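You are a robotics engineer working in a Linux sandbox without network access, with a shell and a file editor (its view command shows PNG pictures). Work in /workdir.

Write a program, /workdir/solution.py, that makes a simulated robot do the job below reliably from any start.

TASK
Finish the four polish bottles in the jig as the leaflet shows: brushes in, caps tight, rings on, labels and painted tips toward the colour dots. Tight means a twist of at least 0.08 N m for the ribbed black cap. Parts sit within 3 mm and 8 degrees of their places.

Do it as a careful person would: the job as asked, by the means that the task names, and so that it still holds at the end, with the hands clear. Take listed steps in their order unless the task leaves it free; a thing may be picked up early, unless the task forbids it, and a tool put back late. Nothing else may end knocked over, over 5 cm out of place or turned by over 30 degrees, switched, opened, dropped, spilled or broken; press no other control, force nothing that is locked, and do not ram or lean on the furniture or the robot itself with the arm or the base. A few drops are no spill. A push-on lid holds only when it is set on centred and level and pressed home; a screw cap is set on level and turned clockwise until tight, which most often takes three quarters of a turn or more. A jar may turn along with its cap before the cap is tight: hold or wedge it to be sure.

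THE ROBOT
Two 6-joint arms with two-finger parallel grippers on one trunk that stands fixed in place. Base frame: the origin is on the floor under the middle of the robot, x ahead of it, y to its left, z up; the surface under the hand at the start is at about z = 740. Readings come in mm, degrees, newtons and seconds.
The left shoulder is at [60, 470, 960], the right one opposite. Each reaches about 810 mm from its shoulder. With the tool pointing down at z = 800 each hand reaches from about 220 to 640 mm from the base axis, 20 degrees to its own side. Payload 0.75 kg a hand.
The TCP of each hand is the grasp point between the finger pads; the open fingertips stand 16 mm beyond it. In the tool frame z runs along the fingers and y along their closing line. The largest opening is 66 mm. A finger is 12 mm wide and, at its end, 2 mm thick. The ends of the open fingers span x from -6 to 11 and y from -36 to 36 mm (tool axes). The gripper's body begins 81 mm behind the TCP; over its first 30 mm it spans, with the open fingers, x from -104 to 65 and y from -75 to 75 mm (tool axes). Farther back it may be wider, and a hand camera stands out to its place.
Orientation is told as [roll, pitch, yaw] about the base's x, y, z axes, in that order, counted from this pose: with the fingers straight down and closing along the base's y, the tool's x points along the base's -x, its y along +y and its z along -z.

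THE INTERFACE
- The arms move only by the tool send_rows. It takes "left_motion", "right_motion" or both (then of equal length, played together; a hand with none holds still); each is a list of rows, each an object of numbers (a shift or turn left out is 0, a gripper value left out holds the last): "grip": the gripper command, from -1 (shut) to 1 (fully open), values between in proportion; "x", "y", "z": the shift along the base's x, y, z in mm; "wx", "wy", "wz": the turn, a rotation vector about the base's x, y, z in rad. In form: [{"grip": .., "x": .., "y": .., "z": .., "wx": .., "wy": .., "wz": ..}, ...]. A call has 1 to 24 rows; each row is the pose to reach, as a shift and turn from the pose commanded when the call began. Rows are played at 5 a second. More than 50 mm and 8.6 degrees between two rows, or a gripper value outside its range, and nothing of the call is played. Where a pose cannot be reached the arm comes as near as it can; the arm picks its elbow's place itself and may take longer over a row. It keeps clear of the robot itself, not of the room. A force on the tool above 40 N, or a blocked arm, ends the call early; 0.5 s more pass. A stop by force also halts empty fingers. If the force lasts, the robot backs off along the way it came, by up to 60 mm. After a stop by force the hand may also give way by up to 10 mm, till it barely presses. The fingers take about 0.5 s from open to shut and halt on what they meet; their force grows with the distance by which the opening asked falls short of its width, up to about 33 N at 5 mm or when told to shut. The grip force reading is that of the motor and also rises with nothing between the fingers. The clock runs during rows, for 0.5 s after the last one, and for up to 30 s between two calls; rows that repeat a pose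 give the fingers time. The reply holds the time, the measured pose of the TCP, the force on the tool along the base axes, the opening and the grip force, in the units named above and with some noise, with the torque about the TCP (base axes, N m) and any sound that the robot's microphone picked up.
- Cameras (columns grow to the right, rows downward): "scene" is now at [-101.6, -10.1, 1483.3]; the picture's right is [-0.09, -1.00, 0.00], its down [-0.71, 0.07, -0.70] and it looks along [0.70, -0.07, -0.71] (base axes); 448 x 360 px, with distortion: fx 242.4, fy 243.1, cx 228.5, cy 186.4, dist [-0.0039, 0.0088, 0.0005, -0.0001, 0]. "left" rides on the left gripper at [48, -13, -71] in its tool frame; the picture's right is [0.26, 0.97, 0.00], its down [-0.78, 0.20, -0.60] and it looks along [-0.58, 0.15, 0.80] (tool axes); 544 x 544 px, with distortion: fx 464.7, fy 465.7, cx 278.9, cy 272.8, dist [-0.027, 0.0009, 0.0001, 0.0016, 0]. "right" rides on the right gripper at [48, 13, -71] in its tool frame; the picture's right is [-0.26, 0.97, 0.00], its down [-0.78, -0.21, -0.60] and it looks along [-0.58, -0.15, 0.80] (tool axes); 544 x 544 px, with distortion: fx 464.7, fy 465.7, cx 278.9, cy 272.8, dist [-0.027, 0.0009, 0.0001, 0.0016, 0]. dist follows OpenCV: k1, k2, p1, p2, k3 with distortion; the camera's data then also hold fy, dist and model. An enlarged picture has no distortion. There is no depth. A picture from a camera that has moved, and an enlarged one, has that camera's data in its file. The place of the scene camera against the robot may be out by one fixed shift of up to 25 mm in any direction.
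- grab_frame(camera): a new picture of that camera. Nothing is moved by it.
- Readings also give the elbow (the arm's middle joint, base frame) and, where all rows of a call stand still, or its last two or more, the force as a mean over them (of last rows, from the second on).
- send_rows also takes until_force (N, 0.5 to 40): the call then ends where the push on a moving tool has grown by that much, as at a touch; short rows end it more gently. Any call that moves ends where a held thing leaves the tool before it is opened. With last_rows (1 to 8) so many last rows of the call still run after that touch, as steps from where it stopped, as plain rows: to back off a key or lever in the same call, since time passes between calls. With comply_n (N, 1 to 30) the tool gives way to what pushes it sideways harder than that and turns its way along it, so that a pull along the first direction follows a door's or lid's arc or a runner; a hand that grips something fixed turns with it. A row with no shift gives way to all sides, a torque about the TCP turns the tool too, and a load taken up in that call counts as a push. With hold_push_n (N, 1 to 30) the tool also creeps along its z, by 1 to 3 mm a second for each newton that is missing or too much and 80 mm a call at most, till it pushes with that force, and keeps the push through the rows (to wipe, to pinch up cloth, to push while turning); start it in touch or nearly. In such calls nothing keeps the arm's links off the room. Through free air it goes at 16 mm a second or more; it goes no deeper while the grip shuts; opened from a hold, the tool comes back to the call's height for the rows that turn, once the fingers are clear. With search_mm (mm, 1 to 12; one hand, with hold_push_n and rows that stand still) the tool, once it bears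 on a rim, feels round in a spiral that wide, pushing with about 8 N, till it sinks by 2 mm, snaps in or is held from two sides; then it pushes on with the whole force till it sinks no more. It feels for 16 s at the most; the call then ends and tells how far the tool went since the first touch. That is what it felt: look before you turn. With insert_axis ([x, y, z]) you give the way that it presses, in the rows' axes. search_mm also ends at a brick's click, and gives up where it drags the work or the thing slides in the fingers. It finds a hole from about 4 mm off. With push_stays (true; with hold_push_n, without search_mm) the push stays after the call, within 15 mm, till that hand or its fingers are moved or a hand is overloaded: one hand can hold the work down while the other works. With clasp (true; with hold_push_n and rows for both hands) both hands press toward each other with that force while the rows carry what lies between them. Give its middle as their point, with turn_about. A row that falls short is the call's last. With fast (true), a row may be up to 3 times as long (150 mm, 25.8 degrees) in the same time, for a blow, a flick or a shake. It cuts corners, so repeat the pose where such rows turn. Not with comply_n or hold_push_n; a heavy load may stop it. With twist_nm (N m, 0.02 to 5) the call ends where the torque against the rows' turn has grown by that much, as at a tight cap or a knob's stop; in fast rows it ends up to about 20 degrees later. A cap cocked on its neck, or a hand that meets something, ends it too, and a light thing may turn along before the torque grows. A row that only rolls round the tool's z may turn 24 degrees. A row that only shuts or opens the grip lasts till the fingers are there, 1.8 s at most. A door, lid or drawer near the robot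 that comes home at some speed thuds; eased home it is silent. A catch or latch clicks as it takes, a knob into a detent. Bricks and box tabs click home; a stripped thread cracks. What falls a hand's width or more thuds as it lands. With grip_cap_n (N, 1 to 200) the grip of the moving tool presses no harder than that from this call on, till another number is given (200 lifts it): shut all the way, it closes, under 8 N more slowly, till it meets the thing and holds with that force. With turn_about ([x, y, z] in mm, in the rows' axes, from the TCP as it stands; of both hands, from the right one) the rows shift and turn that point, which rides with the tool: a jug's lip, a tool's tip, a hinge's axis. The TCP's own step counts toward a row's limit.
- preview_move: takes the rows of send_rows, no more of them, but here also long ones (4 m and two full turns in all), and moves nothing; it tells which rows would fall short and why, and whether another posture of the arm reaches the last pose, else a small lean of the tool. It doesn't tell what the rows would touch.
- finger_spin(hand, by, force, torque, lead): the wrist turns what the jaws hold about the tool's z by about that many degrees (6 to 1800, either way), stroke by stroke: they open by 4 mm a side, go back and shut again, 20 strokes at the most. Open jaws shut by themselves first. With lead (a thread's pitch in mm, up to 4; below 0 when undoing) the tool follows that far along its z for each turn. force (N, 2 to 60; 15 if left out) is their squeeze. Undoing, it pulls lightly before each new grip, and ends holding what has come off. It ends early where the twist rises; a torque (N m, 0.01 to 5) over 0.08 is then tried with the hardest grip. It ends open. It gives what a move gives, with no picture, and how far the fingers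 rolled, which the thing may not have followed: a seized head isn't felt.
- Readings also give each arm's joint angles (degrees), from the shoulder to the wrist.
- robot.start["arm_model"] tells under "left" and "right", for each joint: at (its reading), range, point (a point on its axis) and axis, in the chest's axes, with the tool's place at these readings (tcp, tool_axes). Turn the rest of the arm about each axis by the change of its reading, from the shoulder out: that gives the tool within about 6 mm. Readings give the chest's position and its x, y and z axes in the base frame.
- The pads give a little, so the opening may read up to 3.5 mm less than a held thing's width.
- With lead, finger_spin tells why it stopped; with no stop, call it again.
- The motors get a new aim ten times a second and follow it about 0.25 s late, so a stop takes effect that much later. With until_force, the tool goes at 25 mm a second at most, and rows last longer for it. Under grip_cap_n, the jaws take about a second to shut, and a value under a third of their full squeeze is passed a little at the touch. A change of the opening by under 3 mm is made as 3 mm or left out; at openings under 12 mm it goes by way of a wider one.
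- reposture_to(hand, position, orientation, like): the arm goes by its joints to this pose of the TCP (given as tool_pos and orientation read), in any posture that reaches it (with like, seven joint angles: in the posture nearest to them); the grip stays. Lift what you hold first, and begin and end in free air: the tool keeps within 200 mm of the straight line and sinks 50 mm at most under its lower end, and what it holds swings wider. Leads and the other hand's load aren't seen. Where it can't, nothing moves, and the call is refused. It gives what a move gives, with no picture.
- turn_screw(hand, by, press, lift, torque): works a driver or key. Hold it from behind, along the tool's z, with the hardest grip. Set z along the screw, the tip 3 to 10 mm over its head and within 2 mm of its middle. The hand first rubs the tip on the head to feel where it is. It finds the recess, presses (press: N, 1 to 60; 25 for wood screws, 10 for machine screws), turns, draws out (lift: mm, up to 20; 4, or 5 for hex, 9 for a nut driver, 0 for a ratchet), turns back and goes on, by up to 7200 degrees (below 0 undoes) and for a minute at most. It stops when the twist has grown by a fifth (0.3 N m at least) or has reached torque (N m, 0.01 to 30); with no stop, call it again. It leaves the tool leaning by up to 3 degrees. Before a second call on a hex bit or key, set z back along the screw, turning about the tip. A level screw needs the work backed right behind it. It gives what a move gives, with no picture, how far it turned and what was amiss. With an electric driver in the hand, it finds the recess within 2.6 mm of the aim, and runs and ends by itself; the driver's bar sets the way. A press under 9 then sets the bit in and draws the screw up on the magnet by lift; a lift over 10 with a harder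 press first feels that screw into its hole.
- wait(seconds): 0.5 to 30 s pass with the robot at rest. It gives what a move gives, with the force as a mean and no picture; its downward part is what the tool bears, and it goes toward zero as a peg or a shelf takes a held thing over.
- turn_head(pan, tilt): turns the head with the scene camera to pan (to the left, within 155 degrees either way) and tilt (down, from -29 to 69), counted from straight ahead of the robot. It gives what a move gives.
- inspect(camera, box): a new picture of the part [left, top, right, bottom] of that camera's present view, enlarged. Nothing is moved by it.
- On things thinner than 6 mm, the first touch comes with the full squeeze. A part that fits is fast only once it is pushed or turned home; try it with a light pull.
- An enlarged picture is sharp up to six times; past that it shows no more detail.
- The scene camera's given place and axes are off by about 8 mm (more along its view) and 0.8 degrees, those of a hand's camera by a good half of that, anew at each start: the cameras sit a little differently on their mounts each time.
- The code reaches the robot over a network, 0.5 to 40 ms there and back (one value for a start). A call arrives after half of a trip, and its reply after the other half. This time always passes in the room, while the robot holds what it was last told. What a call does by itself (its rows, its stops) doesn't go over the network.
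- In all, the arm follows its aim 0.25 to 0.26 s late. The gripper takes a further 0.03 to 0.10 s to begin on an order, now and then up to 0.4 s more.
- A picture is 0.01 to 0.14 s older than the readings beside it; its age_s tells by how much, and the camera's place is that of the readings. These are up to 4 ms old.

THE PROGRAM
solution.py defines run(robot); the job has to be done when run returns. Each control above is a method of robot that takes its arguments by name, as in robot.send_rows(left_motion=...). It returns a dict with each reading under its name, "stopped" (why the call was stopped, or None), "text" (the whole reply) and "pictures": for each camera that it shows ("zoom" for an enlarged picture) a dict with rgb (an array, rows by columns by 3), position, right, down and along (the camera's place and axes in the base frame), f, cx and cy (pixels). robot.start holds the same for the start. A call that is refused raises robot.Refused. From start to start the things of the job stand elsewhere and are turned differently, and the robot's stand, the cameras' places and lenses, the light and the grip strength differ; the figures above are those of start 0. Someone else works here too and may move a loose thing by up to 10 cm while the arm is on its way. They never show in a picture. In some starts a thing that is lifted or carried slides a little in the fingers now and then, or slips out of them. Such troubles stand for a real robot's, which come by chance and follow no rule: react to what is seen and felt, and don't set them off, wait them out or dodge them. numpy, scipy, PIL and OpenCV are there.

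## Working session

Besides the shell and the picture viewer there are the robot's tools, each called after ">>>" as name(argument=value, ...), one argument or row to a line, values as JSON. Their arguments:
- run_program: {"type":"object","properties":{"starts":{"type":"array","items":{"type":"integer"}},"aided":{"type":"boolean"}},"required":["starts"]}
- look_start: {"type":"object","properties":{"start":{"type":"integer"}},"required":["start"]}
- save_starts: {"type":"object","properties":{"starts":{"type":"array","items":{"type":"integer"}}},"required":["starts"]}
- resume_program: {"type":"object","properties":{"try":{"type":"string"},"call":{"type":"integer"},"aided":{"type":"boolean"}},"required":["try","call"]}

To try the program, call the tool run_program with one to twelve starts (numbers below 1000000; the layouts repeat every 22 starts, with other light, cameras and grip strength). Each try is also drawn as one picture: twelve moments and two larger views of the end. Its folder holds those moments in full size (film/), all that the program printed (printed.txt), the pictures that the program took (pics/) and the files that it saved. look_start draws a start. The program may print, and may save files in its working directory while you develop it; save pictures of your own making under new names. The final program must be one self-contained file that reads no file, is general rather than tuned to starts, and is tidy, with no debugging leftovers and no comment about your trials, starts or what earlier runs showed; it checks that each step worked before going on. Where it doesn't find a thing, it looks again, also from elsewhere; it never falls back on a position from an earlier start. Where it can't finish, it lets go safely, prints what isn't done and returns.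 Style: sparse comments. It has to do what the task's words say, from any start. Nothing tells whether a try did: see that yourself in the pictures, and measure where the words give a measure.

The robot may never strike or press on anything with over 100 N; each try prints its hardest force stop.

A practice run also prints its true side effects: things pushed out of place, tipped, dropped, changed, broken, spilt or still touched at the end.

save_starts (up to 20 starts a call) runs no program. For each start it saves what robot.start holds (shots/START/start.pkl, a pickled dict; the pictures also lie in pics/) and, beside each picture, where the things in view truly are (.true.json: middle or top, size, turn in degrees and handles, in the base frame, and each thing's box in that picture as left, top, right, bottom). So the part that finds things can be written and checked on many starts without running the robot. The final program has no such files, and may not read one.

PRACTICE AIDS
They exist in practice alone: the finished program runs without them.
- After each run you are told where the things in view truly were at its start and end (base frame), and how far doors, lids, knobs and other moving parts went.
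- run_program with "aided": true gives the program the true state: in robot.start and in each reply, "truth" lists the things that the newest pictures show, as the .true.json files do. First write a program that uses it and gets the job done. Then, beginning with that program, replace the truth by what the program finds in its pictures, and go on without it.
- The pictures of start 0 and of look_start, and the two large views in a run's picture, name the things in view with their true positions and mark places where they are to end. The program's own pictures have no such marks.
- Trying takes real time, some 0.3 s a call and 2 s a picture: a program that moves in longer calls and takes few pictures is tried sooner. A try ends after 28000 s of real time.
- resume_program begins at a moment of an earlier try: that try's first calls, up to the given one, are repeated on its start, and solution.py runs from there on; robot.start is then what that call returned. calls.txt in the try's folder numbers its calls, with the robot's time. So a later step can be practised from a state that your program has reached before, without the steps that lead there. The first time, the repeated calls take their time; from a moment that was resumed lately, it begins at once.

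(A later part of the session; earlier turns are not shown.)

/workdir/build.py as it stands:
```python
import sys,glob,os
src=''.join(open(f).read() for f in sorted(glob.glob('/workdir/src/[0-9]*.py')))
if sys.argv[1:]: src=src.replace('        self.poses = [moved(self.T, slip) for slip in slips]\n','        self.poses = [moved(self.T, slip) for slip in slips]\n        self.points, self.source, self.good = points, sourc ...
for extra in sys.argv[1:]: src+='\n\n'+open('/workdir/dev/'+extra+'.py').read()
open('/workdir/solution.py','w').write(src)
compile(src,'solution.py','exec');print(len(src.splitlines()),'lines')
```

>>> run_program(
  starts=[2429,2424,2426,2431,2432,2433,2434,2423,2435,2436,2420,2440],
  aided=true,
)

```text
start 2429: the program ran to its end; ended at 2429 s after 1569 calls; force stops 0; side effects: none; picture: runs/071_start2429/film.png
truly, at the start (base frame, mm): capping jig middle [555.0, -5.0, 752.0], turned -131.0 degrees; square pink bottle middle [592.0, 262.0, 772.0], turned 151.0 degrees; pink swatch ring middle [542.0, 348.0, 753.0], turned -90.0 degrees; square teal bottle middle [478.0, 315.0, 772.0], turned -142.0 degrees; bottle brush middle [543.0, -209.0, 778.0], turned -90.0 degrees; teal swatch ring middle [682.0, 376.0, 753.0], turned 150.0 degrees; square purple bottle middle [644.0, 192.0, 754.0], turned 175.0 degrees; bottle brush middle [609.0, -209.0, 778.0], turned -90.0 degrees; purple swatch ring middle [528.0, 392.0, 751.0], turned -94.0 degrees; square orange bottle middle [543.0, 272.0, 772.0], turned -90.0 degrees; bottle brush middle [675.0, -209.0, 778.0], turned -90.0 degrees; orange swatch ring middle [599.0, 331.0, 753.0], turned -172.0 degrees; ribbed black cap middle [520.0, -306.0, 758.0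], turned 51.0 degrees; ribbed black cap middle [368.0, -200.0, 750.0], turned 169.0 degrees; ribbed black cap middle [609.0, -281.0, 766.0], turned -90.0 degrees; ribbed black cap middle [365.0, -342.0, 750.0], turned -144.0 degrees
truly, at the end (base frame, mm): capping jig middle [550.0, -19.0, 752.0], turned -126.0 degrees; square pink bottle middle [615.0, 67.0, 773.0], turned -126.0 degrees; pink swatch ring middle [606.0, 73.0, 790.0], turned -127.0 degrees; square teal bottle middle [573.0, 9.0, 773.0], turned -126.0 degrees; teal swatch ring middle [563.0, 14.0, 790.0], turned -124.0 degrees; square purple bottle middle [530.0, -49.0, 773.0], turned -126.0 degrees; purple swatch ring middle [521.0, -42.0, 790.0], turned -127.0 degrees; square orange bottle middle [489.0, -108.0, 773.0], turned -126.0 degrees; orange swatch ring middle [481.0, -100.0, 790.0], turned -128.0 degrees; ribbed black cap middle [530.0, -49.0, 803.0], turned -66.0 degrees; ribbed black cap middle [573.0, 9.0, 803.0], turned -79.0 degrees; ribbed black cap middle [489.0, -108.0, 803.0], turned 98.0 degrees; ribbed black cap middle [615.0, 67.0, 803.0], turned 11.0 degrees; black powder jar middle [446.0, -490.0, 761.0], turned -90.0 degrees; purple powder jar middle [446.0, -555.0, 761.0], turned -90.0 degrees; yellow powder jar middle [511.0, -490.0, 761.0], turned -90.0 degrees
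All four bottles are finished.

start 2424: the program ran to its end; ended at 2482 s after 1612 calls; force stops 0; side effects: none; picture: runs/071_start2424/film.png
truly, at the start (base frame, mm): capping jig middle [544.0, -64.0, 752.0], turned -171.0 degrees; square pink bottle middle [485.0, 290.0, 772.0], turned -171.0 degrees; bottle brush middle [477.0, -209.0, 778.0], turned -90.0 degrees; pink swatch ring middle [487.0, 231.0, 753.0], turned -11.0 degrees; square teal bottle middle [577.0, 419.0, 754.0], turned -106.0 degrees; bottle brush middle [543.0, -209.0, 778.0], turned -90.0 degrees; teal swatch ring middle [593.0, 310.0, 753.0], turned 27.0 degrees; square purple bottle middle [529.0, 308.0, 772.0], turned -92.0 degrees; bottle brush middle [609.0, -209.0, 778.0], turned -90.0 degrees; purple swatch ring middle [476.0, 348.0, 753.0], turned -90.0 degrees; square orange bottle middle [624.0, 220.0, 768.0], turned 142.0 degrees; bottle brush middle [675.0, -209.0, 778.0], turned -90.0 degrees; orange swatch ring middle [690.0, 277.0, 753.0], turned -25.0 degrees; ribbed black cap middle [495.0, -252.0, 758.0], turned 85.0 degrees; ribbed black cap middle [398.0, -272.0, 750.0], turned -23.0 degrees; ribbed black cap middle [555.0, -324.0, 755.0], turned -59.0 degrees
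truly, at the end (base frame, mm): capping jig middle [544.0, -59.0, 752.0], turned -172.0 degrees; square pink bottle middle [651.0, -47.0, 773.0], turned -172.0 degrees; pink swatch ring middle [648.0, -36.0, 790.0], turned -170.0 degrees; square teal bottle middle [579.0, -56.0, 773.0], turned -172.0 degrees; teal swatch ring middle [577.0, -45.0, 790.0], turned -171.0 degrees; square purple bottle middle [508.0, -66.0, 773.0], turned -172.0 degrees; purple swatch ring middle [506.0, -54.0, 790.0], turned -172.0 degrees; square orange bottle middle [437.0, -75.0, 773.0], turned -172.0 degrees; orange swatch ring middle [436.0, -64.0, 790.0], turned -175.0 degrees; ribbed black cap middle [508.0, -66.0, 803.0], turned -112.0 degrees; ribbed black cap middle [579.0, -56.0, 803.0], turned -172.0 degrees; ribbed black cap middle [651.0, -47.0, 803.0], turned 130.0 degrees; ribbed black cap middle [437.0, -75.0, 803.0], turned 54.0 degrees; black powder jar middle [446.0, -490.0, 761.0], turned -90.0 degrees; purple powder jar middle [446.0, -555.0, 761.0], turned -90.0 degrees; yellow powder jar middle [511.0, -490.0, 761.0], turned -90.0 degrees
All four bottles are finished.

start 2426: the program ran to its end; ended at 2687 s after 1736 calls; force stops 0; side effects: none; picture: runs/071_start2426/film.png
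truly, at the start (base frame, mm): capping jig middle [566.0, -39.0, 752.0], turned -6.0 degrees; square pink bottle middle [645.0, 267.0, 772.0], turned 3.0 degrees; pink swatch ring middle [542.0, 348.0, 753.0], turned -90.0 degrees; square teal bottle middle [466.0, 195.0, 754.0], turned -99.0 degrees; bottle brush middle [543.0, -209.0, 778.0], turned -90.0 degrees; teal swatch ring middle [635.0, 395.0, 749.0], turned 108.0 degrees; square purple bottle middle [705.0, 300.0, 772.0], turned 171.0 degrees; bottle brush middle [609.0, -209.0, 778.0], turned -90.0 degrees; purple swatch ring middle [476.0, 348.0, 753.0], turned -90.0 degrees; square orange bottle middle [707.0, 353.0, 772.0], turned 112.0 degrees; bottle brush middle [675.0, -209.0, 778.0], turned -90.0 degrees; orange swatch ring middle [554.0, 289.0, 753.0], turned 142.0 degrees; ribbed black cap middle [532.0, -367.0, 750.0], turned 108.0 degrees; ribbed black cap middle [531.0, -170.0, 757.0], turned 83.0 degrees; ribbed black cap middle [448.0, -244.0, 758.0], turned -89.0 degrees; ribbed black cap middle [530.0, -278.0, 758.0], turned 157.0 degrees
truly, at the end (base frame, mm): capping jig middle [555.0, -34.0, 752.0], turned -8.0 degrees; square pink bottle middle [449.0, -16.0, 773.0], turned -8.0 degrees; pink swatch ring middle [449.0, -26.0, 790.0], turned -5.0 degrees; square teal bottle middle [521.0, -26.0, 773.0], turned -8.0 degrees; teal swatch ring middle [520.0, -36.0, 790.0], turned -8.0 degrees; square purple bottle middle [591.0, -36.0, 773.0], turned -8.0 degrees; purple swatch ring middle [588.0, -46.0, 790.0], turned -9.0 degrees; square orange bottle middle [662.0, -46.0, 773.0], turned -8.0 degrees; orange swatch ring middle [659.0, -56.0, 790.0], turned -11.0 degrees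; ribbed black cap middle [591.0, -36.0, 803.0], turned -98.0 degrees; ribbed black cap middle [449.0, -16.0, 803.0], turned -83.0 degrees; ribbed black cap middle [521.0, -26.0, 803.0], turned -6.0 degrees; ribbed black cap middle [662.0, -46.0, 803.0], turned -144.0 degrees; black powder jar middle [446.0, -490.0, 761.0], turned -90.0 degrees; purple powder jar middle [446.0, -555.0, 761.0], turned -90.0 degrees; yellow powder jar middle [511.0, -490.0, 761.0], turned -90.0 degrees
All four bottles are finished.

start 2431: the program ran to its end; ended at 2693 s after 1761 calls; force stops 0; side effects: none; picture: runs/071_start2431/film.png
truly, at the start (base frame, mm): capping jig middle [553.0, 70.0, 752.0], turned 142.0 degrees; square pink bottle middle [609.0, 272.0, 772.0], turned -90.0 degrees; pink swatch ring middle [542.0, 348.0, 753.0], turned -90.0 degrees; square teal bottle middle [524.0, 195.0, 754.0], turned 41.0 degrees; bottle brush middle [543.0, -209.0, 778.0], turned -90.0 degrees; teal swatch ring middle [691.0, 396.0, 748.0], turned -135.0 degrees; square purple bottle middle [675.0, 272.0, 772.0], turned -90.0 degrees; bottle brush middle [609.0, -209.0, 778.0], turned -90.0 degrees; purple swatch ring middle [476.0, 348.0, 753.0], turned -90.0 degrees; square orange bottle middle [607.0, 206.0, 754.0], turned 29.0 degrees; bottle brush middle [675.0, -209.0, 778.0], turned -90.0 degrees; orange swatch ring middle [615.0, 380.0, 753.0], turned 90.0 degrees; ribbed black cap middle [416.0, -152.0, 750.0], turned 165.0 degrees; ribbed black cap middle [541.0, -147.0, 750.0], turned 118.0 degrees; ribbed black cap middle [509.0, -239.0, 758.0], turned 72.0 degrees; brush board middle [576.0, -245.0, 765.0], turned -90.0 degrees
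truly, at the end (base frame, mm): capping jig middle [568.0, 74.0, 752.0], turned 137.0 degrees; square pink bottle middle [643.0, -3.0, 773.0], turned 137.0 degrees; pink swatch ring middle [650.0, 5.0, 790.0], turned 138.0 degrees; square teal bottle middle [592.0, 47.0, 773.0], turned 137.0 degrees; teal swatch ring middle [600.0, 55.0, 790.0], turned 136.0 degrees; square purple bottle middle [539.0, 96.0, 773.0], turned 137.0 degrees; purple swatch ring middle [545.0, 105.0, 790.0], turned 139.0 degrees; square orange bottle middle [487.0, 146.0, 773.0], turned 136.0 degrees; orange swatch ring middle [494.0, 154.0, 790.0], turned 137.0 degrees; ribbed black cap middle [643.0, -3.0, 803.0], turned 175.0 degrees; ribbed black cap middle [487.0, 146.0, 803.0], turned 93.0 degrees; ribbed black cap middle [539.0, 96.0, 803.0], turned -18.0 degrees; ribbed black cap middle [592.0, 47.0, 803.0], turned -92.0 degrees; black powder jar middle [446.0, -490.0, 761.0], turned -90.0 degrees; purple powder jar middle [446.0, -555.0, 761.0], turned -90.0 degrees; yellow powder jar middle [511.0, -490.0, 761.0], turned -90.0 degrees
All four bottles are finished.

start 2432: the program ran to its end; ended at 2450 s after 1611 calls; force stops 0; side effects: none; picture: runs/071_start2432/film.png
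truly, at the start (base frame, mm): capping jig middle [552.0, 1.0, 752.0], turned 83.0 degrees; square pink bottle middle [609.0, 272.0, 772.0], turned -90.0 degrees; pink swatch ring middle [542.0, 348.0, 753.0], turned -90.0 degrees; square teal bottle middle [599.0, 192.0, 754.0], turned 112.0 degrees; bottle brush middle [543.0, -209.0, 778.0], turned -90.0 degrees; teal swatch ring middle [674.0, 360.0, 753.0], turned -99.0 degrees; square purple bottle middle [619.0, 423.0, 754.0], turned -116.0 degrees; bottle brush middle [609.0, -209.0, 778.0], turned -90.0 degrees; purple swatch ring middle [476.0, 348.0, 753.0], turned -90.0 degrees; square orange bottle middle [675.0, 259.0, 772.0], turned -25.0 degrees; bottle brush middle [675.0, -209.0, 778.0], turned -90.0 degrees; orange swatch ring middle [608.0, 348.0, 753.0], turned -90.0 degrees; ribbed black cap middle [477.0, -281.0, 766.0], turned -90.0 degrees; ribbed black cap middle [432.0, -308.0, 755.0], turned -145.0 degrees; ribbed black cap middle [549.0, -334.0, 750.0], turned -94.0 degrees; ribbed black cap middle [527.0, -257.0, 758.0], turned 134.0 degrees
truly, at the end (base frame, mm): capping jig middle [548.0, 8.0, 752.0], turned 82.0 degrees; square pink bottle middle [530.0, -98.0, 773.0], turned 82.0 degrees; pink swatch ring middle [540.0, -100.0, 790.0], turned 80.0 degrees; square teal bottle middle [540.0, -27.0, 773.0], turned 82.0 degrees; teal swatch ring middle [550.0, -28.0, 790.0], turned 82.0 degrees; square purple bottle middle [550.0, 43.0, 773.0], turned 82.0 degrees; purple swatch ring middle [559.0, 42.0, 790.0], turned 81.0 degrees; square orange bottle middle [559.0, 115.0, 773.0], turned 82.0 degrees; orange swatch ring middle [569.0, 113.0, 790.0], turned 83.0 degrees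; ribbed black cap middle [540.0, -27.0, 803.0], turned -27.0 degrees; ribbed black cap middle [530.0, -98.0, 803.0], turned 39.0 degrees; ribbed black cap middle [550.0, 43.0, 803.0], turned -99.0 degrees; ribbed black cap middle [559.0, 115.0, 803.0], turned -67.0 degrees; black powder jar middle [446.0, -490.0, 761.0], turned -90.0 degrees; purple powder jar middle [446.0, -555.0, 761.0], turned -90.0 degrees; yellow powder jar middle [511.0, -490.0, 761.0], turned -90.0 degrees
All four bottles are finished.

start 2433: the program ran to its end; ended at 2554 s after 1660 calls; force stops 0; side effects: none; picture: runs/071_start2433/film.png
truly, at the start (base frame, mm): capping jig middle [524.0, 127.0, 752.0], turned -9.0 degrees; square pink bottle middle [584.0, 202.0, 754.0], turned 125.0 degrees; bottle brush middle [477.0, -209.0, 778.0], turned -90.0 degrees; pink swatch ring middle [542.0, 348.0, 753.0], turned -90.0 degrees; square teal bottle middle [538.0, 288.0, 772.0], turned 167.0 degrees; teal swatch ring middle [717.0, 377.0, 751.0], turned 170.0 degrees; square purple bottle middle [682.0, 202.0, 754.0], turned -84.0 degrees; bottle brush middle [609.0, -209.0, 778.0], turned -90.0 degrees; purple swatch ring middle [645.0, 363.0, 753.0], turned -40.0 degrees; square orange bottle middle [499.0, 219.0, 768.0], turned 140.0 degrees; bottle brush middle [675.0, -209.0, 778.0], turned -90.0 degrees; orange swatch ring middle [569.0, 396.0, 750.0], turned -89.0 degrees; ribbed black cap middle [477.0, -79.0, 750.0], turned 69.0 degrees; ribbed black cap middle [523.0, -243.0, 758.0], turned 173.0 degrees; ribbed black cap middle [509.0, -295.0, 758.0], turned 45.0 degrees; ribbed black cap middle [675.0, -281.0, 766.0], turned -90.0 degrees
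truly, at the end (base frame, mm): capping jig middle [521.0, 127.0, 752.0], turned -7.0 degrees; square pink bottle middle [414.0, 144.0, 773.0], turned -7.0 degrees; pink swatch ring middle [414.0, 133.0, 790.0], turned -7.0 degrees; square teal bottle middle [485.0, 135.0, 773.0], turned -7.0 degrees; teal swatch ring middle [485.0, 125.0, 790.0], turned -5.0 degrees; square purple bottle middle [556.0, 126.0, 773.0], turned -7.0 degrees; purple swatch ring middle [555.0, 117.0, 790.0], turned -6.0 degrees; square orange bottle middle [628.0, 117.0, 773.0], turned -7.0 degrees; orange swatch ring middle [626.0, 107.0, 790.0], turned -5.0 degrees; ribbed black cap middle [556.0, 126.0, 803.0], turned 54.0 degrees; ribbed black cap middle [414.0, 144.0, 803.0], turned -70.0 degrees; ribbed black cap middle [485.0, 135.0, 803.0], turned -145.0 degrees; ribbed black cap middle [628.0, 117.0, 803.0], turned -116.0 degrees; black powder jar middle [446.0, -490.0, 761.0], turned -90.0 degrees; purple powder jar middle [446.0, -555.0, 761.0], turned -90.0 degrees; yellow powder jar middle [511.0, -490.0, 761.0], turned -90.0 degrees
All four bottles are finished.

start 2434: the program ran to its end; ended at 2499 s after 1617 calls; force stops 0; side effects: none; picture: runs/071_start2434/film.png
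truly, at the start (base frame, mm): capping jig middle [528.0, -9.0, 752.0], turned 99.0 degrees; square pink bottle middle [609.0, 272.0, 772.0], turned -90.0 degrees; pink swatch ring middle [542.0, 348.0, 753.0], turned -90.0 degrees; square teal bottle middle [582.0, 197.0, 754.0], turned -173.0 degrees; bottle brush middle [543.0, -209.0, 778.0], turned -90.0 degrees; teal swatch ring middle [674.0, 348.0, 753.0], turned -90.0 degrees; square purple bottle middle [706.0, 198.0, 754.0], turned 117.0 degrees; bottle brush middle [609.0, -209.0, 778.0], turned -90.0 degrees; purple swatch ring middle [476.0, 348.0, 753.0], turned -90.0 degrees; square orange bottle middle [523.0, 283.0, 772.0], turned -179.0 degrees; bottle brush middle [675.0, -209.0, 778.0], turned -90.0 degrees; orange swatch ring middle [608.0, 348.0, 753.0], turned -90.0 degrees; ribbed black cap middle [473.0, -330.0, 754.0], turned -16.0 degrees; ribbed black cap middle [524.0, -274.0, 758.0], turned 37.0 degrees; ribbed black cap middle [609.0, -281.0, 766.0], turned -90.0 degrees; ribbed black cap middle [675.0, -281.0, 766.0], turned -90.0 degrees
truly, at the end (base frame, mm): capping jig middle [533.0, 2.0, 752.0], turned 97.0 degrees; square pink bottle middle [542.0, -105.0, 773.0], turned 97.0 degrees; pink swatch ring middle [552.0, -104.0, 790.0], turned 97.0 degrees; square teal bottle middle [534.0, -34.0, 773.0], turned 97.0 degrees; teal swatch ring middle [544.0, -31.0, 790.0], turned 98.0 degrees; square purple bottle middle [526.0, 38.0, 773.0], turned 97.0 degrees; purple swatch ring middle [537.0, 39.0, 790.0], turned 96.0 degrees; square orange bottle middle [517.0, 109.0, 773.0], turned 97.0 degrees; orange swatch ring middle [527.0, 110.0, 790.0], turned 96.0 degrees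; ribbed black cap middle [542.0, -105.0, 803.0], turned -167.0 degrees; ribbed black cap middle [534.0, -34.0, 803.0], turned -82.0 degrees; ribbed black cap middle [526.0, 38.0, 803.0], turned -57.0 degrees; ribbed black cap middle [517.0, 109.0, 803.0], turned -53.0 degrees; black powder jar middle [446.0, -490.0, 761.0], turned -90.0 degrees; purple powder jar middle [446.0, -555.0, 761.0], turned -90.0 degrees; yellow powder jar middle [511.0, -490.0, 761.0], turned -90.0 degrees
All four bottles are finished.

start 2423: the program ran to its end; ended at 2383 s after 1571 calls; force stops 0; side effects: none; picture: runs/071_start2423/film.png
truly, at the start (base frame, mm): capping jig middle [566.0, 30.0, 752.0], turned -90.0 degrees; square pink bottle middle [526.0, 223.0, 769.0], turned -46.0 degrees; pink swatch ring middle [551.0, 301.0, 753.0], turned -105.0 degrees; square teal bottle middle [476.0, 293.0, 772.0], turned 149.0 degrees; bottle brush middle [543.0, -209.0, 778.0], turned -90.0 degrees; teal swatch ring middle [674.0, 348.0, 753.0], turned -90.0 degrees; square purple bottle middle [630.0, 297.0, 772.0], turned -136.0 degrees; bottle brush middle [609.0, -209.0, 778.0], turned -90.0 degrees; purple swatch ring middle [477.0, 364.0, 753.0], turned -95.0 degrees; square orange bottle middle [648.0, 203.0, 754.0], turned -142.0 degrees; bottle brush middle [675.0, -209.0, 778.0], turned -90.0 degrees; orange swatch ring middle [575.0, 400.0, 747.0], turned -176.0 degrees; ribbed black cap middle [544.0, -291.0, 758.0], turned -129.0 degrees; ribbed black cap middle [398.0, -200.0, 750.0], turned -2.0 degrees; ribbed black cap middle [483.0, -264.0, 758.0], turned 65.0 degrees; ribbed black cap middle [675.0, -281.0, 766.0], turned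 -90.0 degrees
truly, at the end (base frame, mm): capping jig middle [570.0, 44.0, 752.0], turned -84.0 degrees; square pink bottle middle [562.0, 151.0, 773.0], turned -84.0 degrees; pink swatch ring middle [552.0, 149.0, 790.0], turned -84.0 degrees; square teal bottle middle [569.0, 79.0, 773.0], turned -84.0 degrees; teal swatch ring middle [558.0, 77.0, 790.0], turned -82.0 degrees; square purple bottle middle [577.0, 9.0, 773.0], turned -84.0 degrees; purple swatch ring middle [565.0, 8.0, 790.0], turned -85.0 degrees; square orange bottle middle [585.0, -63.0, 773.0], turned -84.0 degrees; orange swatch ring middle [573.0, -63.0, 790.0], turned -86.0 degrees; ribbed black cap middle [577.0, 9.0, 803.0], turned -88.0 degrees; ribbed black cap middle [562.0, 151.0, 803.0], turned 130.0 degrees; ribbed black cap middle [569.0, 79.0, 803.0], turned -39.0 degrees; ribbed black cap middle [585.0, -63.0, 803.0], turned 154.0 degrees; black powder jar middle [446.0, -490.0, 761.0], turned -90.0 degrees; purple powder jar middle [446.0, -555.0, 761.0], turned -90.0 degrees; yellow powder jar middle [511.0, -490.0, 761.0], turned -90.0 degrees
All four bottles are finished.

start 2435: the program ran to its end; ended at 3034 s after 1965 calls; force stops 0; side effects: none; picture: runs/071_start2435/film.png
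truly, at the start (base frame, mm): capping jig middle [532.0, 67.0, 752.0], turned 42.0 degrees; square pink bottle middle [649.0, 202.0, 754.0], turned -71.0 degrees; pink swatch ring middle [542.0, 348.0, 753.0], turned -90.0 degrees; square teal bottle middle [493.0, 257.0, 772.0], turned -142.0 degrees; bottle brush middle [543.0, -209.0, 778.0], turned -90.0 degrees; teal swatch ring middle [667.0, 397.0, 748.0], turned 177.0 degrees; square purple bottle middle [703.0, 288.0, 772.0], turned -120.0 degrees; bottle brush middle [609.0, -209.0, 778.0], turned -90.0 degrees; purple swatch ring middle [477.0, 343.0, 753.0], turned 26.0 degrees; square orange bottle middle [563.0, 263.0, 772.0], turned 79.0 degrees; bottle brush middle [675.0, -209.0, 778.0], turned -90.0 degrees; orange swatch ring middle [625.0, 326.0, 753.0], turned -17.0 degrees; ribbed black cap middle [434.0, -180.0, 756.0], turned 141.0 degrees; ribbed black cap middle [550.0, -302.0, 758.0], turned 94.0 degrees; ribbed black cap middle [501.0, -279.0, 758.0], turned 46.0 degrees; ribbed black cap middle [515.0, -234.0, 758.0], turned 85.0 degrees
truly, at the end (base frame, mm): capping jig middle [538.0, 63.0, 752.0], turned 52.0 degrees; square pink bottle middle [470.0, -20.0, 773.0], turned 52.0 degrees; pink swatch ring middle [479.0, -27.0, 790.0], turned 53.0 degrees; square teal bottle middle [514.0, 37.0, 773.0], turned 52.0 degrees; teal swatch ring middle [523.0, 30.0, 790.0], turned 53.0 degrees; square purple bottle middle [558.0, 93.0, 773.0], turned 52.0 degrees; purple swatch ring middle [567.0, 85.0, 790.0], turned 54.0 degrees; square orange bottle middle [602.0, 149.0, 773.0], turned 52.0 degrees; orange swatch ring middle [610.0, 142.0, 790.0], turned 50.0 degrees; ribbed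 black cap middle [470.0, -20.0, 803.0], turned -5.0 degrees; ribbed black cap middle [602.0, 149.0, 803.0], turned -51.0 degrees; ribbed black cap middle [514.0, 37.0, 803.0], turned -120.0 degrees; ribbed black cap middle [558.0, 93.0, 803.0], turned -33.0 degrees; black powder jar middle [446.0, -490.0, 761.0], turned -90.0 degrees; purple powder jar middle [446.0, -555.0, 761.0], turned -90.0 degrees; yellow powder jar middle [511.0, -490.0, 761.0], turned -90.0 degrees
All four bottles are finished.

start 2436: the program ran to its end; ended at 2189 s after 1469 calls; force stops 0; side effects: none; picture: runs/071_start2436/film.png
truly, at the start (base frame, mm): capping jig middle [547.0, -53.0, 752.0], turned -168.0 degrees; square pink bottle middle [606.0, 262.0, 772.0], turned -65.0 degrees; pink swatch ring middle [542.0, 348.0, 753.0], turned -90.0 degrees; square teal bottle middle [496.0, 250.0, 772.0], turned -130.0 degrees; bottle brush middle [543.0, -209.0, 778.0], turned -90.0 degrees; teal swatch ring middle [723.0, 341.0, 748.0], turned 55.0 degrees; square purple bottle middle [675.0, 272.0, 772.0], turned -90.0 degrees; bottle brush middle [609.0, -209.0, 778.0], turned -90.0 degrees; purple swatch ring middle [476.0, 348.0, 753.0], turned -90.0 degrees; square orange bottle middle [543.0, 272.0, 772.0], turned -90.0 degrees; bottle brush middle [675.0, -209.0, 778.0], turned -90.0 degrees; orange swatch ring middle [628.0, 363.0, 753.0], turned -39.0 degrees; ribbed black cap middle [418.0, -286.0, 750.0], turned 171.0 degrees; ribbed black cap middle [523.0, -376.0, 750.0], turned 90.0 degrees; ribbed black cap middle [469.0, -368.0, 750.0], turned 73.0 degrees; ribbed black cap middle [675.0, -281.0, 766.0], turned -90.0 degrees
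truly, at the end (base frame, mm): capping jig middle [535.0, -57.0, 752.0], turned -160.0 degrees; square pink bottle middle [637.0, -23.0, 773.0], turned -160.0 degrees; pink swatch ring middle [632.0, -14.0, 790.0], turned -159.0 degrees; square teal bottle middle [569.0, -48.0, 773.0], turned -160.0 degrees; teal swatch ring middle [564.0, -38.0, 790.0], turned -157.0 degrees; square purple bottle middle [501.0, -72.0, 773.0], turned -160.0 degrees; purple swatch ring middle [497.0, -63.0, 790.0], turned -160.0 degrees; square orange bottle middle [433.0, -96.0, 773.0], turned -160.0 degrees; orange swatch ring middle [430.0, -87.0, 790.0], turned -163.0 degrees; ribbed black cap middle [637.0, -23.0, 803.0], turned -101.0 degrees; ribbed black cap middle [501.0, -72.0, 803.0], turned -161.0 degrees; ribbed black cap middle [569.0, -48.0, 803.0], turned -14.0 degrees; ribbed black cap middle [433.0, -96.0, 803.0], turned 107.0 degrees; black powder jar middle [446.0, -490.0, 761.0], turned -90.0 degrees; purple powder jar middle [446.0, -555.0, 761.0], turned -90.0 degrees; yellow powder jar middle [511.0, -490.0, 761.0], turned -90.0 degrees
All four bottles are finished.

start 2420: the program ran to its end; ended at 2508 s after 1673 calls; force stops 0; side effects: none; picture: runs/071_start2420/film.png
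truly, at the start (base frame, mm): capping jig middle [527.0, 71.0, 752.0], turned -37.0 degrees; square pink bottle middle [625.0, 238.0, 772.0], turned 152.0 degrees; pink swatch ring middle [542.0, 348.0, 753.0], turned -90.0 degrees; square teal bottle middle [477.0, 272.0, 772.0], turned -90.0 degrees; teal swatch ring middle [713.0, 373.0, 753.0], turned -60.0 degrees; square purple bottle middle [702.0, 277.0, 772.0], turned 101.0 degrees; bottle brush middle [609.0, -209.0, 778.0], turned -90.0 degrees; purple swatch ring middle [476.0, 348.0, 753.0], turned -90.0 degrees; square orange bottle middle [623.0, 296.0, 772.0], turned 150.0 degrees; bottle brush middle [675.0, -209.0, 778.0], turned -90.0 degrees; orange swatch ring middle [538.0, 293.0, 753.0], turned -14.0 degrees; ribbed black cap middle [396.0, -312.0, 750.0], turned -11.0 degrees; ribbed black cap middle [530.0, -243.0, 758.0], turned 138.0 degrees; ribbed black cap middle [432.0, -276.0, 755.0], turned 119.0 degrees; ribbed black cap middle [446.0, -242.0, 758.0], turned -25.0 degrees; bottle board middle [576.0, 310.0, 744.0], turned -90.0 degrees
truly, at the end (base frame, mm): capping jig middle [525.0, 76.0, 752.0], turned -39.0 degrees; square pink bottle middle [443.0, 147.0, 773.0], turned -39.0 degrees; pink swatch ring middle [437.0, 138.0, 790.0], turned -37.0 degrees; square teal bottle middle [499.0, 101.0, 773.0], turned -39.0 degrees; teal swatch ring middle [491.0, 93.0, 790.0], turned -40.0 degrees; square purple bottle middle [554.0, 55.0, 773.0], turned -39.0 degrees; purple swatch ring middle [546.0, 48.0, 790.0], turned -42.0 degrees; square orange bottle middle [610.0, 10.0, 773.0], turned -39.0 degrees; orange swatch ring middle [602.0, 2.0, 790.0], turned -43.0 degrees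; ribbed black cap middle [443.0, 147.0, 803.0], turned -166.0 degrees; ribbed black cap middle [554.0, 55.0, 803.0], turned -5.0 degrees; ribbed black cap middle [610.0, 10.0, 803.0], turned -74.0 degrees; ribbed black cap middle [499.0, 101.0, 803.0], turned 6.0 degrees; black powder jar middle [446.0, -490.0, 761.0], turned -90.0 degrees; purple powder jar middle [446.0, -555.0, 761.0], turned -90.0 degrees; yellow powder jar middle [511.0, -490.0, 761.0], turned -90.0 degrees
All four bottles are finished.

start 2440: the program ran to its end; ended at 2247 s after 1483 calls; force stops 0; side effects: none; picture: runs/071_start2440/film.png
truly, at the start (base frame, mm): capping jig middle [544.0, 99.0, 752.0], turned -39.0 degrees; square pink bottle middle [669.0, 300.0, 772.0], turned -143.0 degrees; bottle brush middle [477.0, -209.0, 778.0], turned -90.0 degrees; pink swatch ring middle [539.0, 378.0, 753.0], turned -101.0 degrees; square teal bottle middle [477.0, 272.0, 772.0], turned -90.0 degrees; bottle brush middle [543.0, -209.0, 778.0], turned -90.0 degrees; teal swatch ring middle [656.0, 372.0, 753.0], turned 4.0 degrees; square purple bottle middle [731.0, 253.0, 765.0], turned 91.0 degrees; bottle brush middle [609.0, -209.0, 778.0], turned -90.0 degrees; purple swatch ring middle [478.0, 327.0, 753.0], turned 175.0 degrees; square orange bottle middle [543.0, 272.0, 772.0], turned -90.0 degrees; bottle brush middle [675.0, -209.0, 778.0], turned -90.0 degrees; orange swatch ring middle [608.0, 375.0, 753.0], turned -6.0 degrees; ribbed black cap middle [453.0, -243.0, 758.0], turned 22.0 degrees; ribbed black cap middle [561.0, -365.0, 750.0], turned 142.0 degrees; ribbed black cap middle [483.0, -179.0, 758.0], turned -67.0 degrees
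truly, at the end (base frame, mm): capping jig middle [545.0, 91.0, 752.0], turned -31.0 degrees; square pink bottle middle [454.0, 149.0, 773.0], turned -31.0 degrees; pink swatch ring middle [448.0, 140.0, 790.0], turned -31.0 degrees; square teal bottle middle [515.0, 112.0, 773.0], turned -31.0 degrees; teal swatch ring middle [509.0, 103.0, 790.0], turned -30.0 degrees; square purple bottle middle [577.0, 74.0, 773.0], turned -31.0 degrees; purple swatch ring middle [570.0, 66.0, 790.0], turned -34.0 degrees; square orange bottle middle [638.0, 37.0, 773.0], turned -31.0 degrees; orange swatch ring middle [632.0, 28.0, 790.0], turned -32.0 degrees; ribbed black cap middle [454.0, 149.0, 803.0], turned -45.0 degrees; ribbed black cap middle [577.0, 74.0, 803.0], turned -25.0 degrees; ribbed black cap middle [638.0, 37.0, 803.0], turned -179.0 degrees; ribbed black cap middle [515.0, 112.0, 803.0], turned 7.0 degrees; black powder jar middle [446.0, -490.0, 761.0], turned -90.0 degrees; purple powder jar middle [446.0, -555.0, 761.0], turned -90.0 degrees; yellow powder jar middle [511.0, -490.0, 761.0], turned -90.0 degrees
All four bottles are finished.
```

```bash
cd /workdir && python3 build.py && wc solution.py && awk 'length>120' solution.py | wc -l && grep -n "log(\|trace\|truth\|open(" solution.py | head; cp solution.py dev/final_candidate6.py; rm -rf src_c6; cp -r src src_c6; ./sm 071 | tail -60
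```

```text
2627 lines
  2627  15799 126046 solution.py
0
210:    def __init__(self, points, tone=None, traced=True, rooted=False):
211:        self.points, self.tone, self.traced = np.asarray(points, float), tone, traced
283:JIG = Shape("jig", [Solid(block((-150, 150), (-33, 33), (-25, 0)), traced=False, rooted=True)],
333:                              Solid(block((-125, 125), (21, 51), (0, 42)), "wood", traced=False)],
492:        if solid.traced:
518:    traced = owners != 0
520:        keep &= ~hidden(view.eye, points, [Body(shape, T)], np.where(traced, tones, None), owners, 0.1)
569:        for stage in np.geomspace(reach, 0.6, int(2.5 + 2 * np.log(reach / 0.6))):
570:            traces = [self.trace(view, moved(self.T, slip), stage, others) for view, slip in zip(views, slips)]
571:            counts = [len(trace[0]) for trace in traces]
[1487 2272s v167] twirl 
[1736 2687s v206] END real 1884 cpu 179
## 071_start2429 picks 21 pulls 4 rocks 4/7 twists 0.30/107 0.28/107 0.28/106 0.26/117  heights 38.7 32.0 38.5 30.9 38.4 31.3 38.7 31.6 
[204 378s v51] TROUBLE advance ['bottle', 2] the bottle has moved
[214 402s v55] TROUBLE advance ['bottle', 2] the bottle is not where it was seen
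[1474 2251s v173] TROUBLE g [] the ring does not sit right
[1476 2254s v174] TROUBLE g [] the ring does not sit right
[1497 2303s v177] twirl 
[1512 2324s v179] twirl 
[1569 2429s v190] END real 1706 cpu 152
## 071_start2431 picks 27 pulls 3 rocks 3/12 twists 0.30/107 0.27/107 0.36/107 0.27/107  heights 38.8 31.5 38.8 31.4 40.8 32.0 38.8 31.8 
[860 1352s v98] sight_load 0.90 n54 [ 4. 0. 0.1 0. 1.7 -3.8] SLID 
[1542 2301s v149] TROUBLE g [] the ring does not sit right
[1551 2323s v152] TROUBLE g [] the ring does not sit right
[1566 2351s v153] twirl 
[1583 2382s v155] twirl 
[1731 2620s v173] TROUBLE advance ['ring', 1] the ring has moved
[1761 2693s v180] END real 1924 cpu 147
## 071_start2432 picks 24 pulls 3 rocks 5/8 twists 0.25/107 0.31/108 0.31/107 0.32/106  heights 38.7 31.6 38.5 31.4 37.5 31.5 38.3 31.6 
[1611 2450s v172] END real 1726 cpu 131
## 071_start2433 picks 21 pulls 4 rocks 2/2 twists 0.29/107 0.27/107 0.29/106 0.29/108  heights 38.7 31.6 38.5 32.3 38.9 32.5 38.5 31.2 
[216 396s v47] TROUBLE advance ['bottle', 1] the bottle is not where it was seen
[678 1145s v105] TROUBLE advance ['cap', 1] the cap is not where it was seen
[1220 1907s v143] sight_load 0.76 n73 [-0.6 0.5 0.4 0.4 7.8 -1.8] SLID 
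[1314 2071s v155] sight_load 0.77 n77 [-0.5 0. -2.2 0.2 5.7 6.2] SLID 
[1660 2554s v207] END real 1831 cpu 166
## 071_start2434 picks 25 pulls 2 rocks 2/3 twists 0.34/107 0.33/107 0.30/107 0.23/106  heights 38.9 31.6 38.2 31.4 37.3 31.7 38.2 31.9 
[115 215s v33] == secure [] real 175
[1121 1699s v106] TROUBLE advance ['ring', 0] the ring is not where it was seen
[1398 2140s v153] TROUBLE g [] the ring does not sit right
[1423 2192s v157] twirl 
[1523 2342s v171] TROUBLE g [] the ring does not sit right
[1539 2377s v173] twirl 
[1542 2380s v174] TROUBLE advance ['ring', 2] the ring does not sit right
[1617 2499s v186] END real 1746 cpu 147
## 071_start2435 picks 25 pulls 7 rocks 2/14 twists 0.27/108 0.22/107 0.24/108 0.25/107  heights 37.1 31.3 37.8 31.5 37.9 31.6 38.6 31.9 
[179 329s v48] == secure [] real 228
[255 485s v59] TROUBLE advance ['bottle', 1] the bottle is not where it was seen
[606 1055s v122] survey missing [('cap', 'black', 1)]
[606 1055s v122] TROUBLE advance ['cap', 0] the cap does not show in its place
[1314 2040s v156] TROUBLE advance ['ring', 1] the ring does not sit right
[1410 2192s v169] twirl 
[1701 2577s v206] TROUBLE g [] the ring does not sit right
[1716 2597s v207] twirl 
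[1850 2819s v226] TROUBLE g [] the ring does not sit right
[1876 2875s v231] TROUBLE advance ['ring', 0] the ring does not sit right
[1899 2916s v235] TROUBLE advance ['ring', 0] the ring does not sit right
[1965 3034s v247] END real 2133 cpu 223
## 071_start2436 picks 19 pulls 3 rocks 5/16 twists 0.21/108 0.23/107 0.19/115 0.25/107  heights 37.5 32.5 37.0 32.2 38.7 31.5 38.8 31.7 
[1112 1667s v109] sight_load 0.83 n41 [-0.9 0. -1.9 -1.4 8.4 1.9] SLID 
[1297 1941s v124] TROUBLE advance ['ring', 3] the ring does not sit right
[1312 1964s v127] twirl 
[1469 2189s v157] END real 1574 cpu 113
## 071_start2440 picks 21 pulls 2 rocks 5/8 twists 0.26/107 0.24/106 0.19/106 0.32/107  heights 38.6 32.1 38.3 32.4 38.6 30.9 38.8 31.3 
[1159 1761s v115] TROUBLE advance ['ring', 2] the ring is not where it was seen
[1350 2040s v148] TROUBLE g [] the ring does not sit right
[1352 2044s v149] TROUBLE g [] the ring does not sit right
[1370 2081s v152] twirl 
[1385 2102s v154] twirl 
[1483 2247s v171] END real 1601 cpu 129
```

```bash
cd /workdir && ./lg 071 TROUBLE | head -40; diff dev/final_candidate5.py solution.py
```

```text
## 071_start2420
[1467 2166s v159] TROUBLE g [] the ring does not sit right
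[1530 2263s v166] TROUBLE g [] the ring does not sit right
[1537 2283s v168] TROUBLE g [] the ring does not sit right
[1571 2345s v172] TROUBLE advance ['ring', 3] the ring does not sit right
## 071_start2423
[1286 1932s v127] TROUBLE advance ['ring', 3] the ring does not sit right
[1372 2050s v146] TROUBLE g [] the ring does not sit right
[1437 2163s v153] TROUBLE g [] the ring does not sit right
[1439 2166s v154] TROUBLE g [] the ring does not sit right
[1542 2315s v164] TROUBLE g [] the ring does not sit right
## 071_start2424
[247 425s v53] TROUBLE advance ['bottle', 1] the bottle does not go in
## 071_start2426
[507 873s v92] TROUBLE advance ['cap', 0] the cap has moved
[1472 2245s v166] TROUBLE g [] the ring does not sit right
## 071_start2429
[204 378s v51] TROUBLE advance ['bottle', 2] the bottle has moved
[214 402s v55] TROUBLE advance ['bottle', 2] the bottle is not where it was seen
[1474 2251s v173] TROUBLE g [] the ring does not sit right
[1476 2254s v174] TROUBLE g [] the ring does not sit right
[1482 2272s v176] TROUBLE g [] the ring does not sit right
## 071_start2431
[1542 2301s v149] TROUBLE g [] the ring does not sit right
[1551 2323s v152] TROUBLE g [] the ring does not sit right
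[1659 2482s v162] TROUBLE g [] the ring does not sit right
[1722 2592s v170] TROUBLE g [] the ring does not sit right
[1731 2620s v173] TROUBLE advance ['ring', 1] the ring has moved
## 071_start2432
## 071_start2433
[216 396s v47] TROUBLE advance ['bottle', 1] the bottle is not where it was seen
[678 1145s v105] TROUBLE advance ['cap', 1] the cap is not where it was seen
## 071_start2434
[1121 1699s v106] TROUBLE advance ['ring', 0] the ring is not where it was seen
[1398 2140s v153] TROUBLE g [] the ring does not sit right
[1523 2342s v171] TROUBLE g [] the ring does not sit right
[1542 2380s v174] TROUBLE advance ['ring', 2] the ring does not sit right
## 071_start2435
[255 485s v59] TROUBLE advance ['bottle', 1] the bottle is not where it was seen
[606 1055s v122] TROUBLE advance ['cap', 0] the cap does not show in its place
834a835,840
> def mere_shadow(view, fit):
>     """Whether what has been taken for a cap is too light to be one."""
>     values = sample(view.smooth.max(2), view.project(apply(fit.T, 0.7 * CAP.surface))[None])
>     return fit.shape is CAP and np.percentile(values, 25) > 51
> 
> 
1509c1515,1516
<     clearance = clearance_from(bodies)
---
>     caps = [body for body in bodies if body.shape is CAP]  # they roll far at the lightest touch
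>     berths = ((clearance_from(bodies), 18, 12), (clearance_from(caps), 36, 7))
1520,1523c1527,1533
<         wanted = np.minimum(clearance(states)[parent] + np.outer(np.linspace(0, 0.2, 10), norm(steps[step])), 18)
<         squeeze = np.maximum(wanted - clearance(tracks), 0).mean(1).max(0)
<         spent = (spent[parent] + 12 + 0.04 * norm(steps[step]) + 12 * squeeze + 0.3 * np.maximum(reach.min(1) - 600, 0)
<                  + 40 * np.abs(tracks[0, -1, :, 2] - tracks[1, -1, :, 2]))
---
>         squeeze, gain = 0.0, np.outer(np.linspace(0, 0.2, 10), norm(steps[step]))
>         for clearance, berth, weight in berths:
>             wanted = np.minimum(clearance(states)[parent] + gain, berth)
>             squeeze = squeeze + weight * np.maximum(wanted - clearance(tracks), 0).mean(1).max(0)
>         spent = (spent[parent] + 12 + 0.04 * norm(steps[step]) + squeeze + 0.3 * np.maximum(reach.min(1) - 600, 0)
>                  + 40 * np.abs(tracks[0, -1, :, 2] - tracks[1, -1, :, 2])
>                  + 10 * np.abs(tracks[0, -1, :, 2] - states[parent, 2]))
1710c1720
<         cost += ramp(q[:, 2], 36, 24) + 0.3 * self.random.random(len(cost))
---
>         cost += ramp(q[:, 2], 36, 24) + 0.3 * self.random.random(len(cost)) + 3 * hidden(body.at, eyes, [STAND])
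1877c1887
<             fits = [fit for _, fit in tried if fit and fit.score > 0.5 and fit.count > 25
---
>             fits = [fit for _, fit in tried if fit and fit.score > 0.5 and fit.count > 25 and not mere_shadow(view, fit)
1913c1923
<         places = grid((230, 370, 510, 650), range(-350, 491, 140), [TABLE + 10])
---
>         places = grid((220, 370, 510, 650), range(-350, 491, 140), [TABLE + 10])
```

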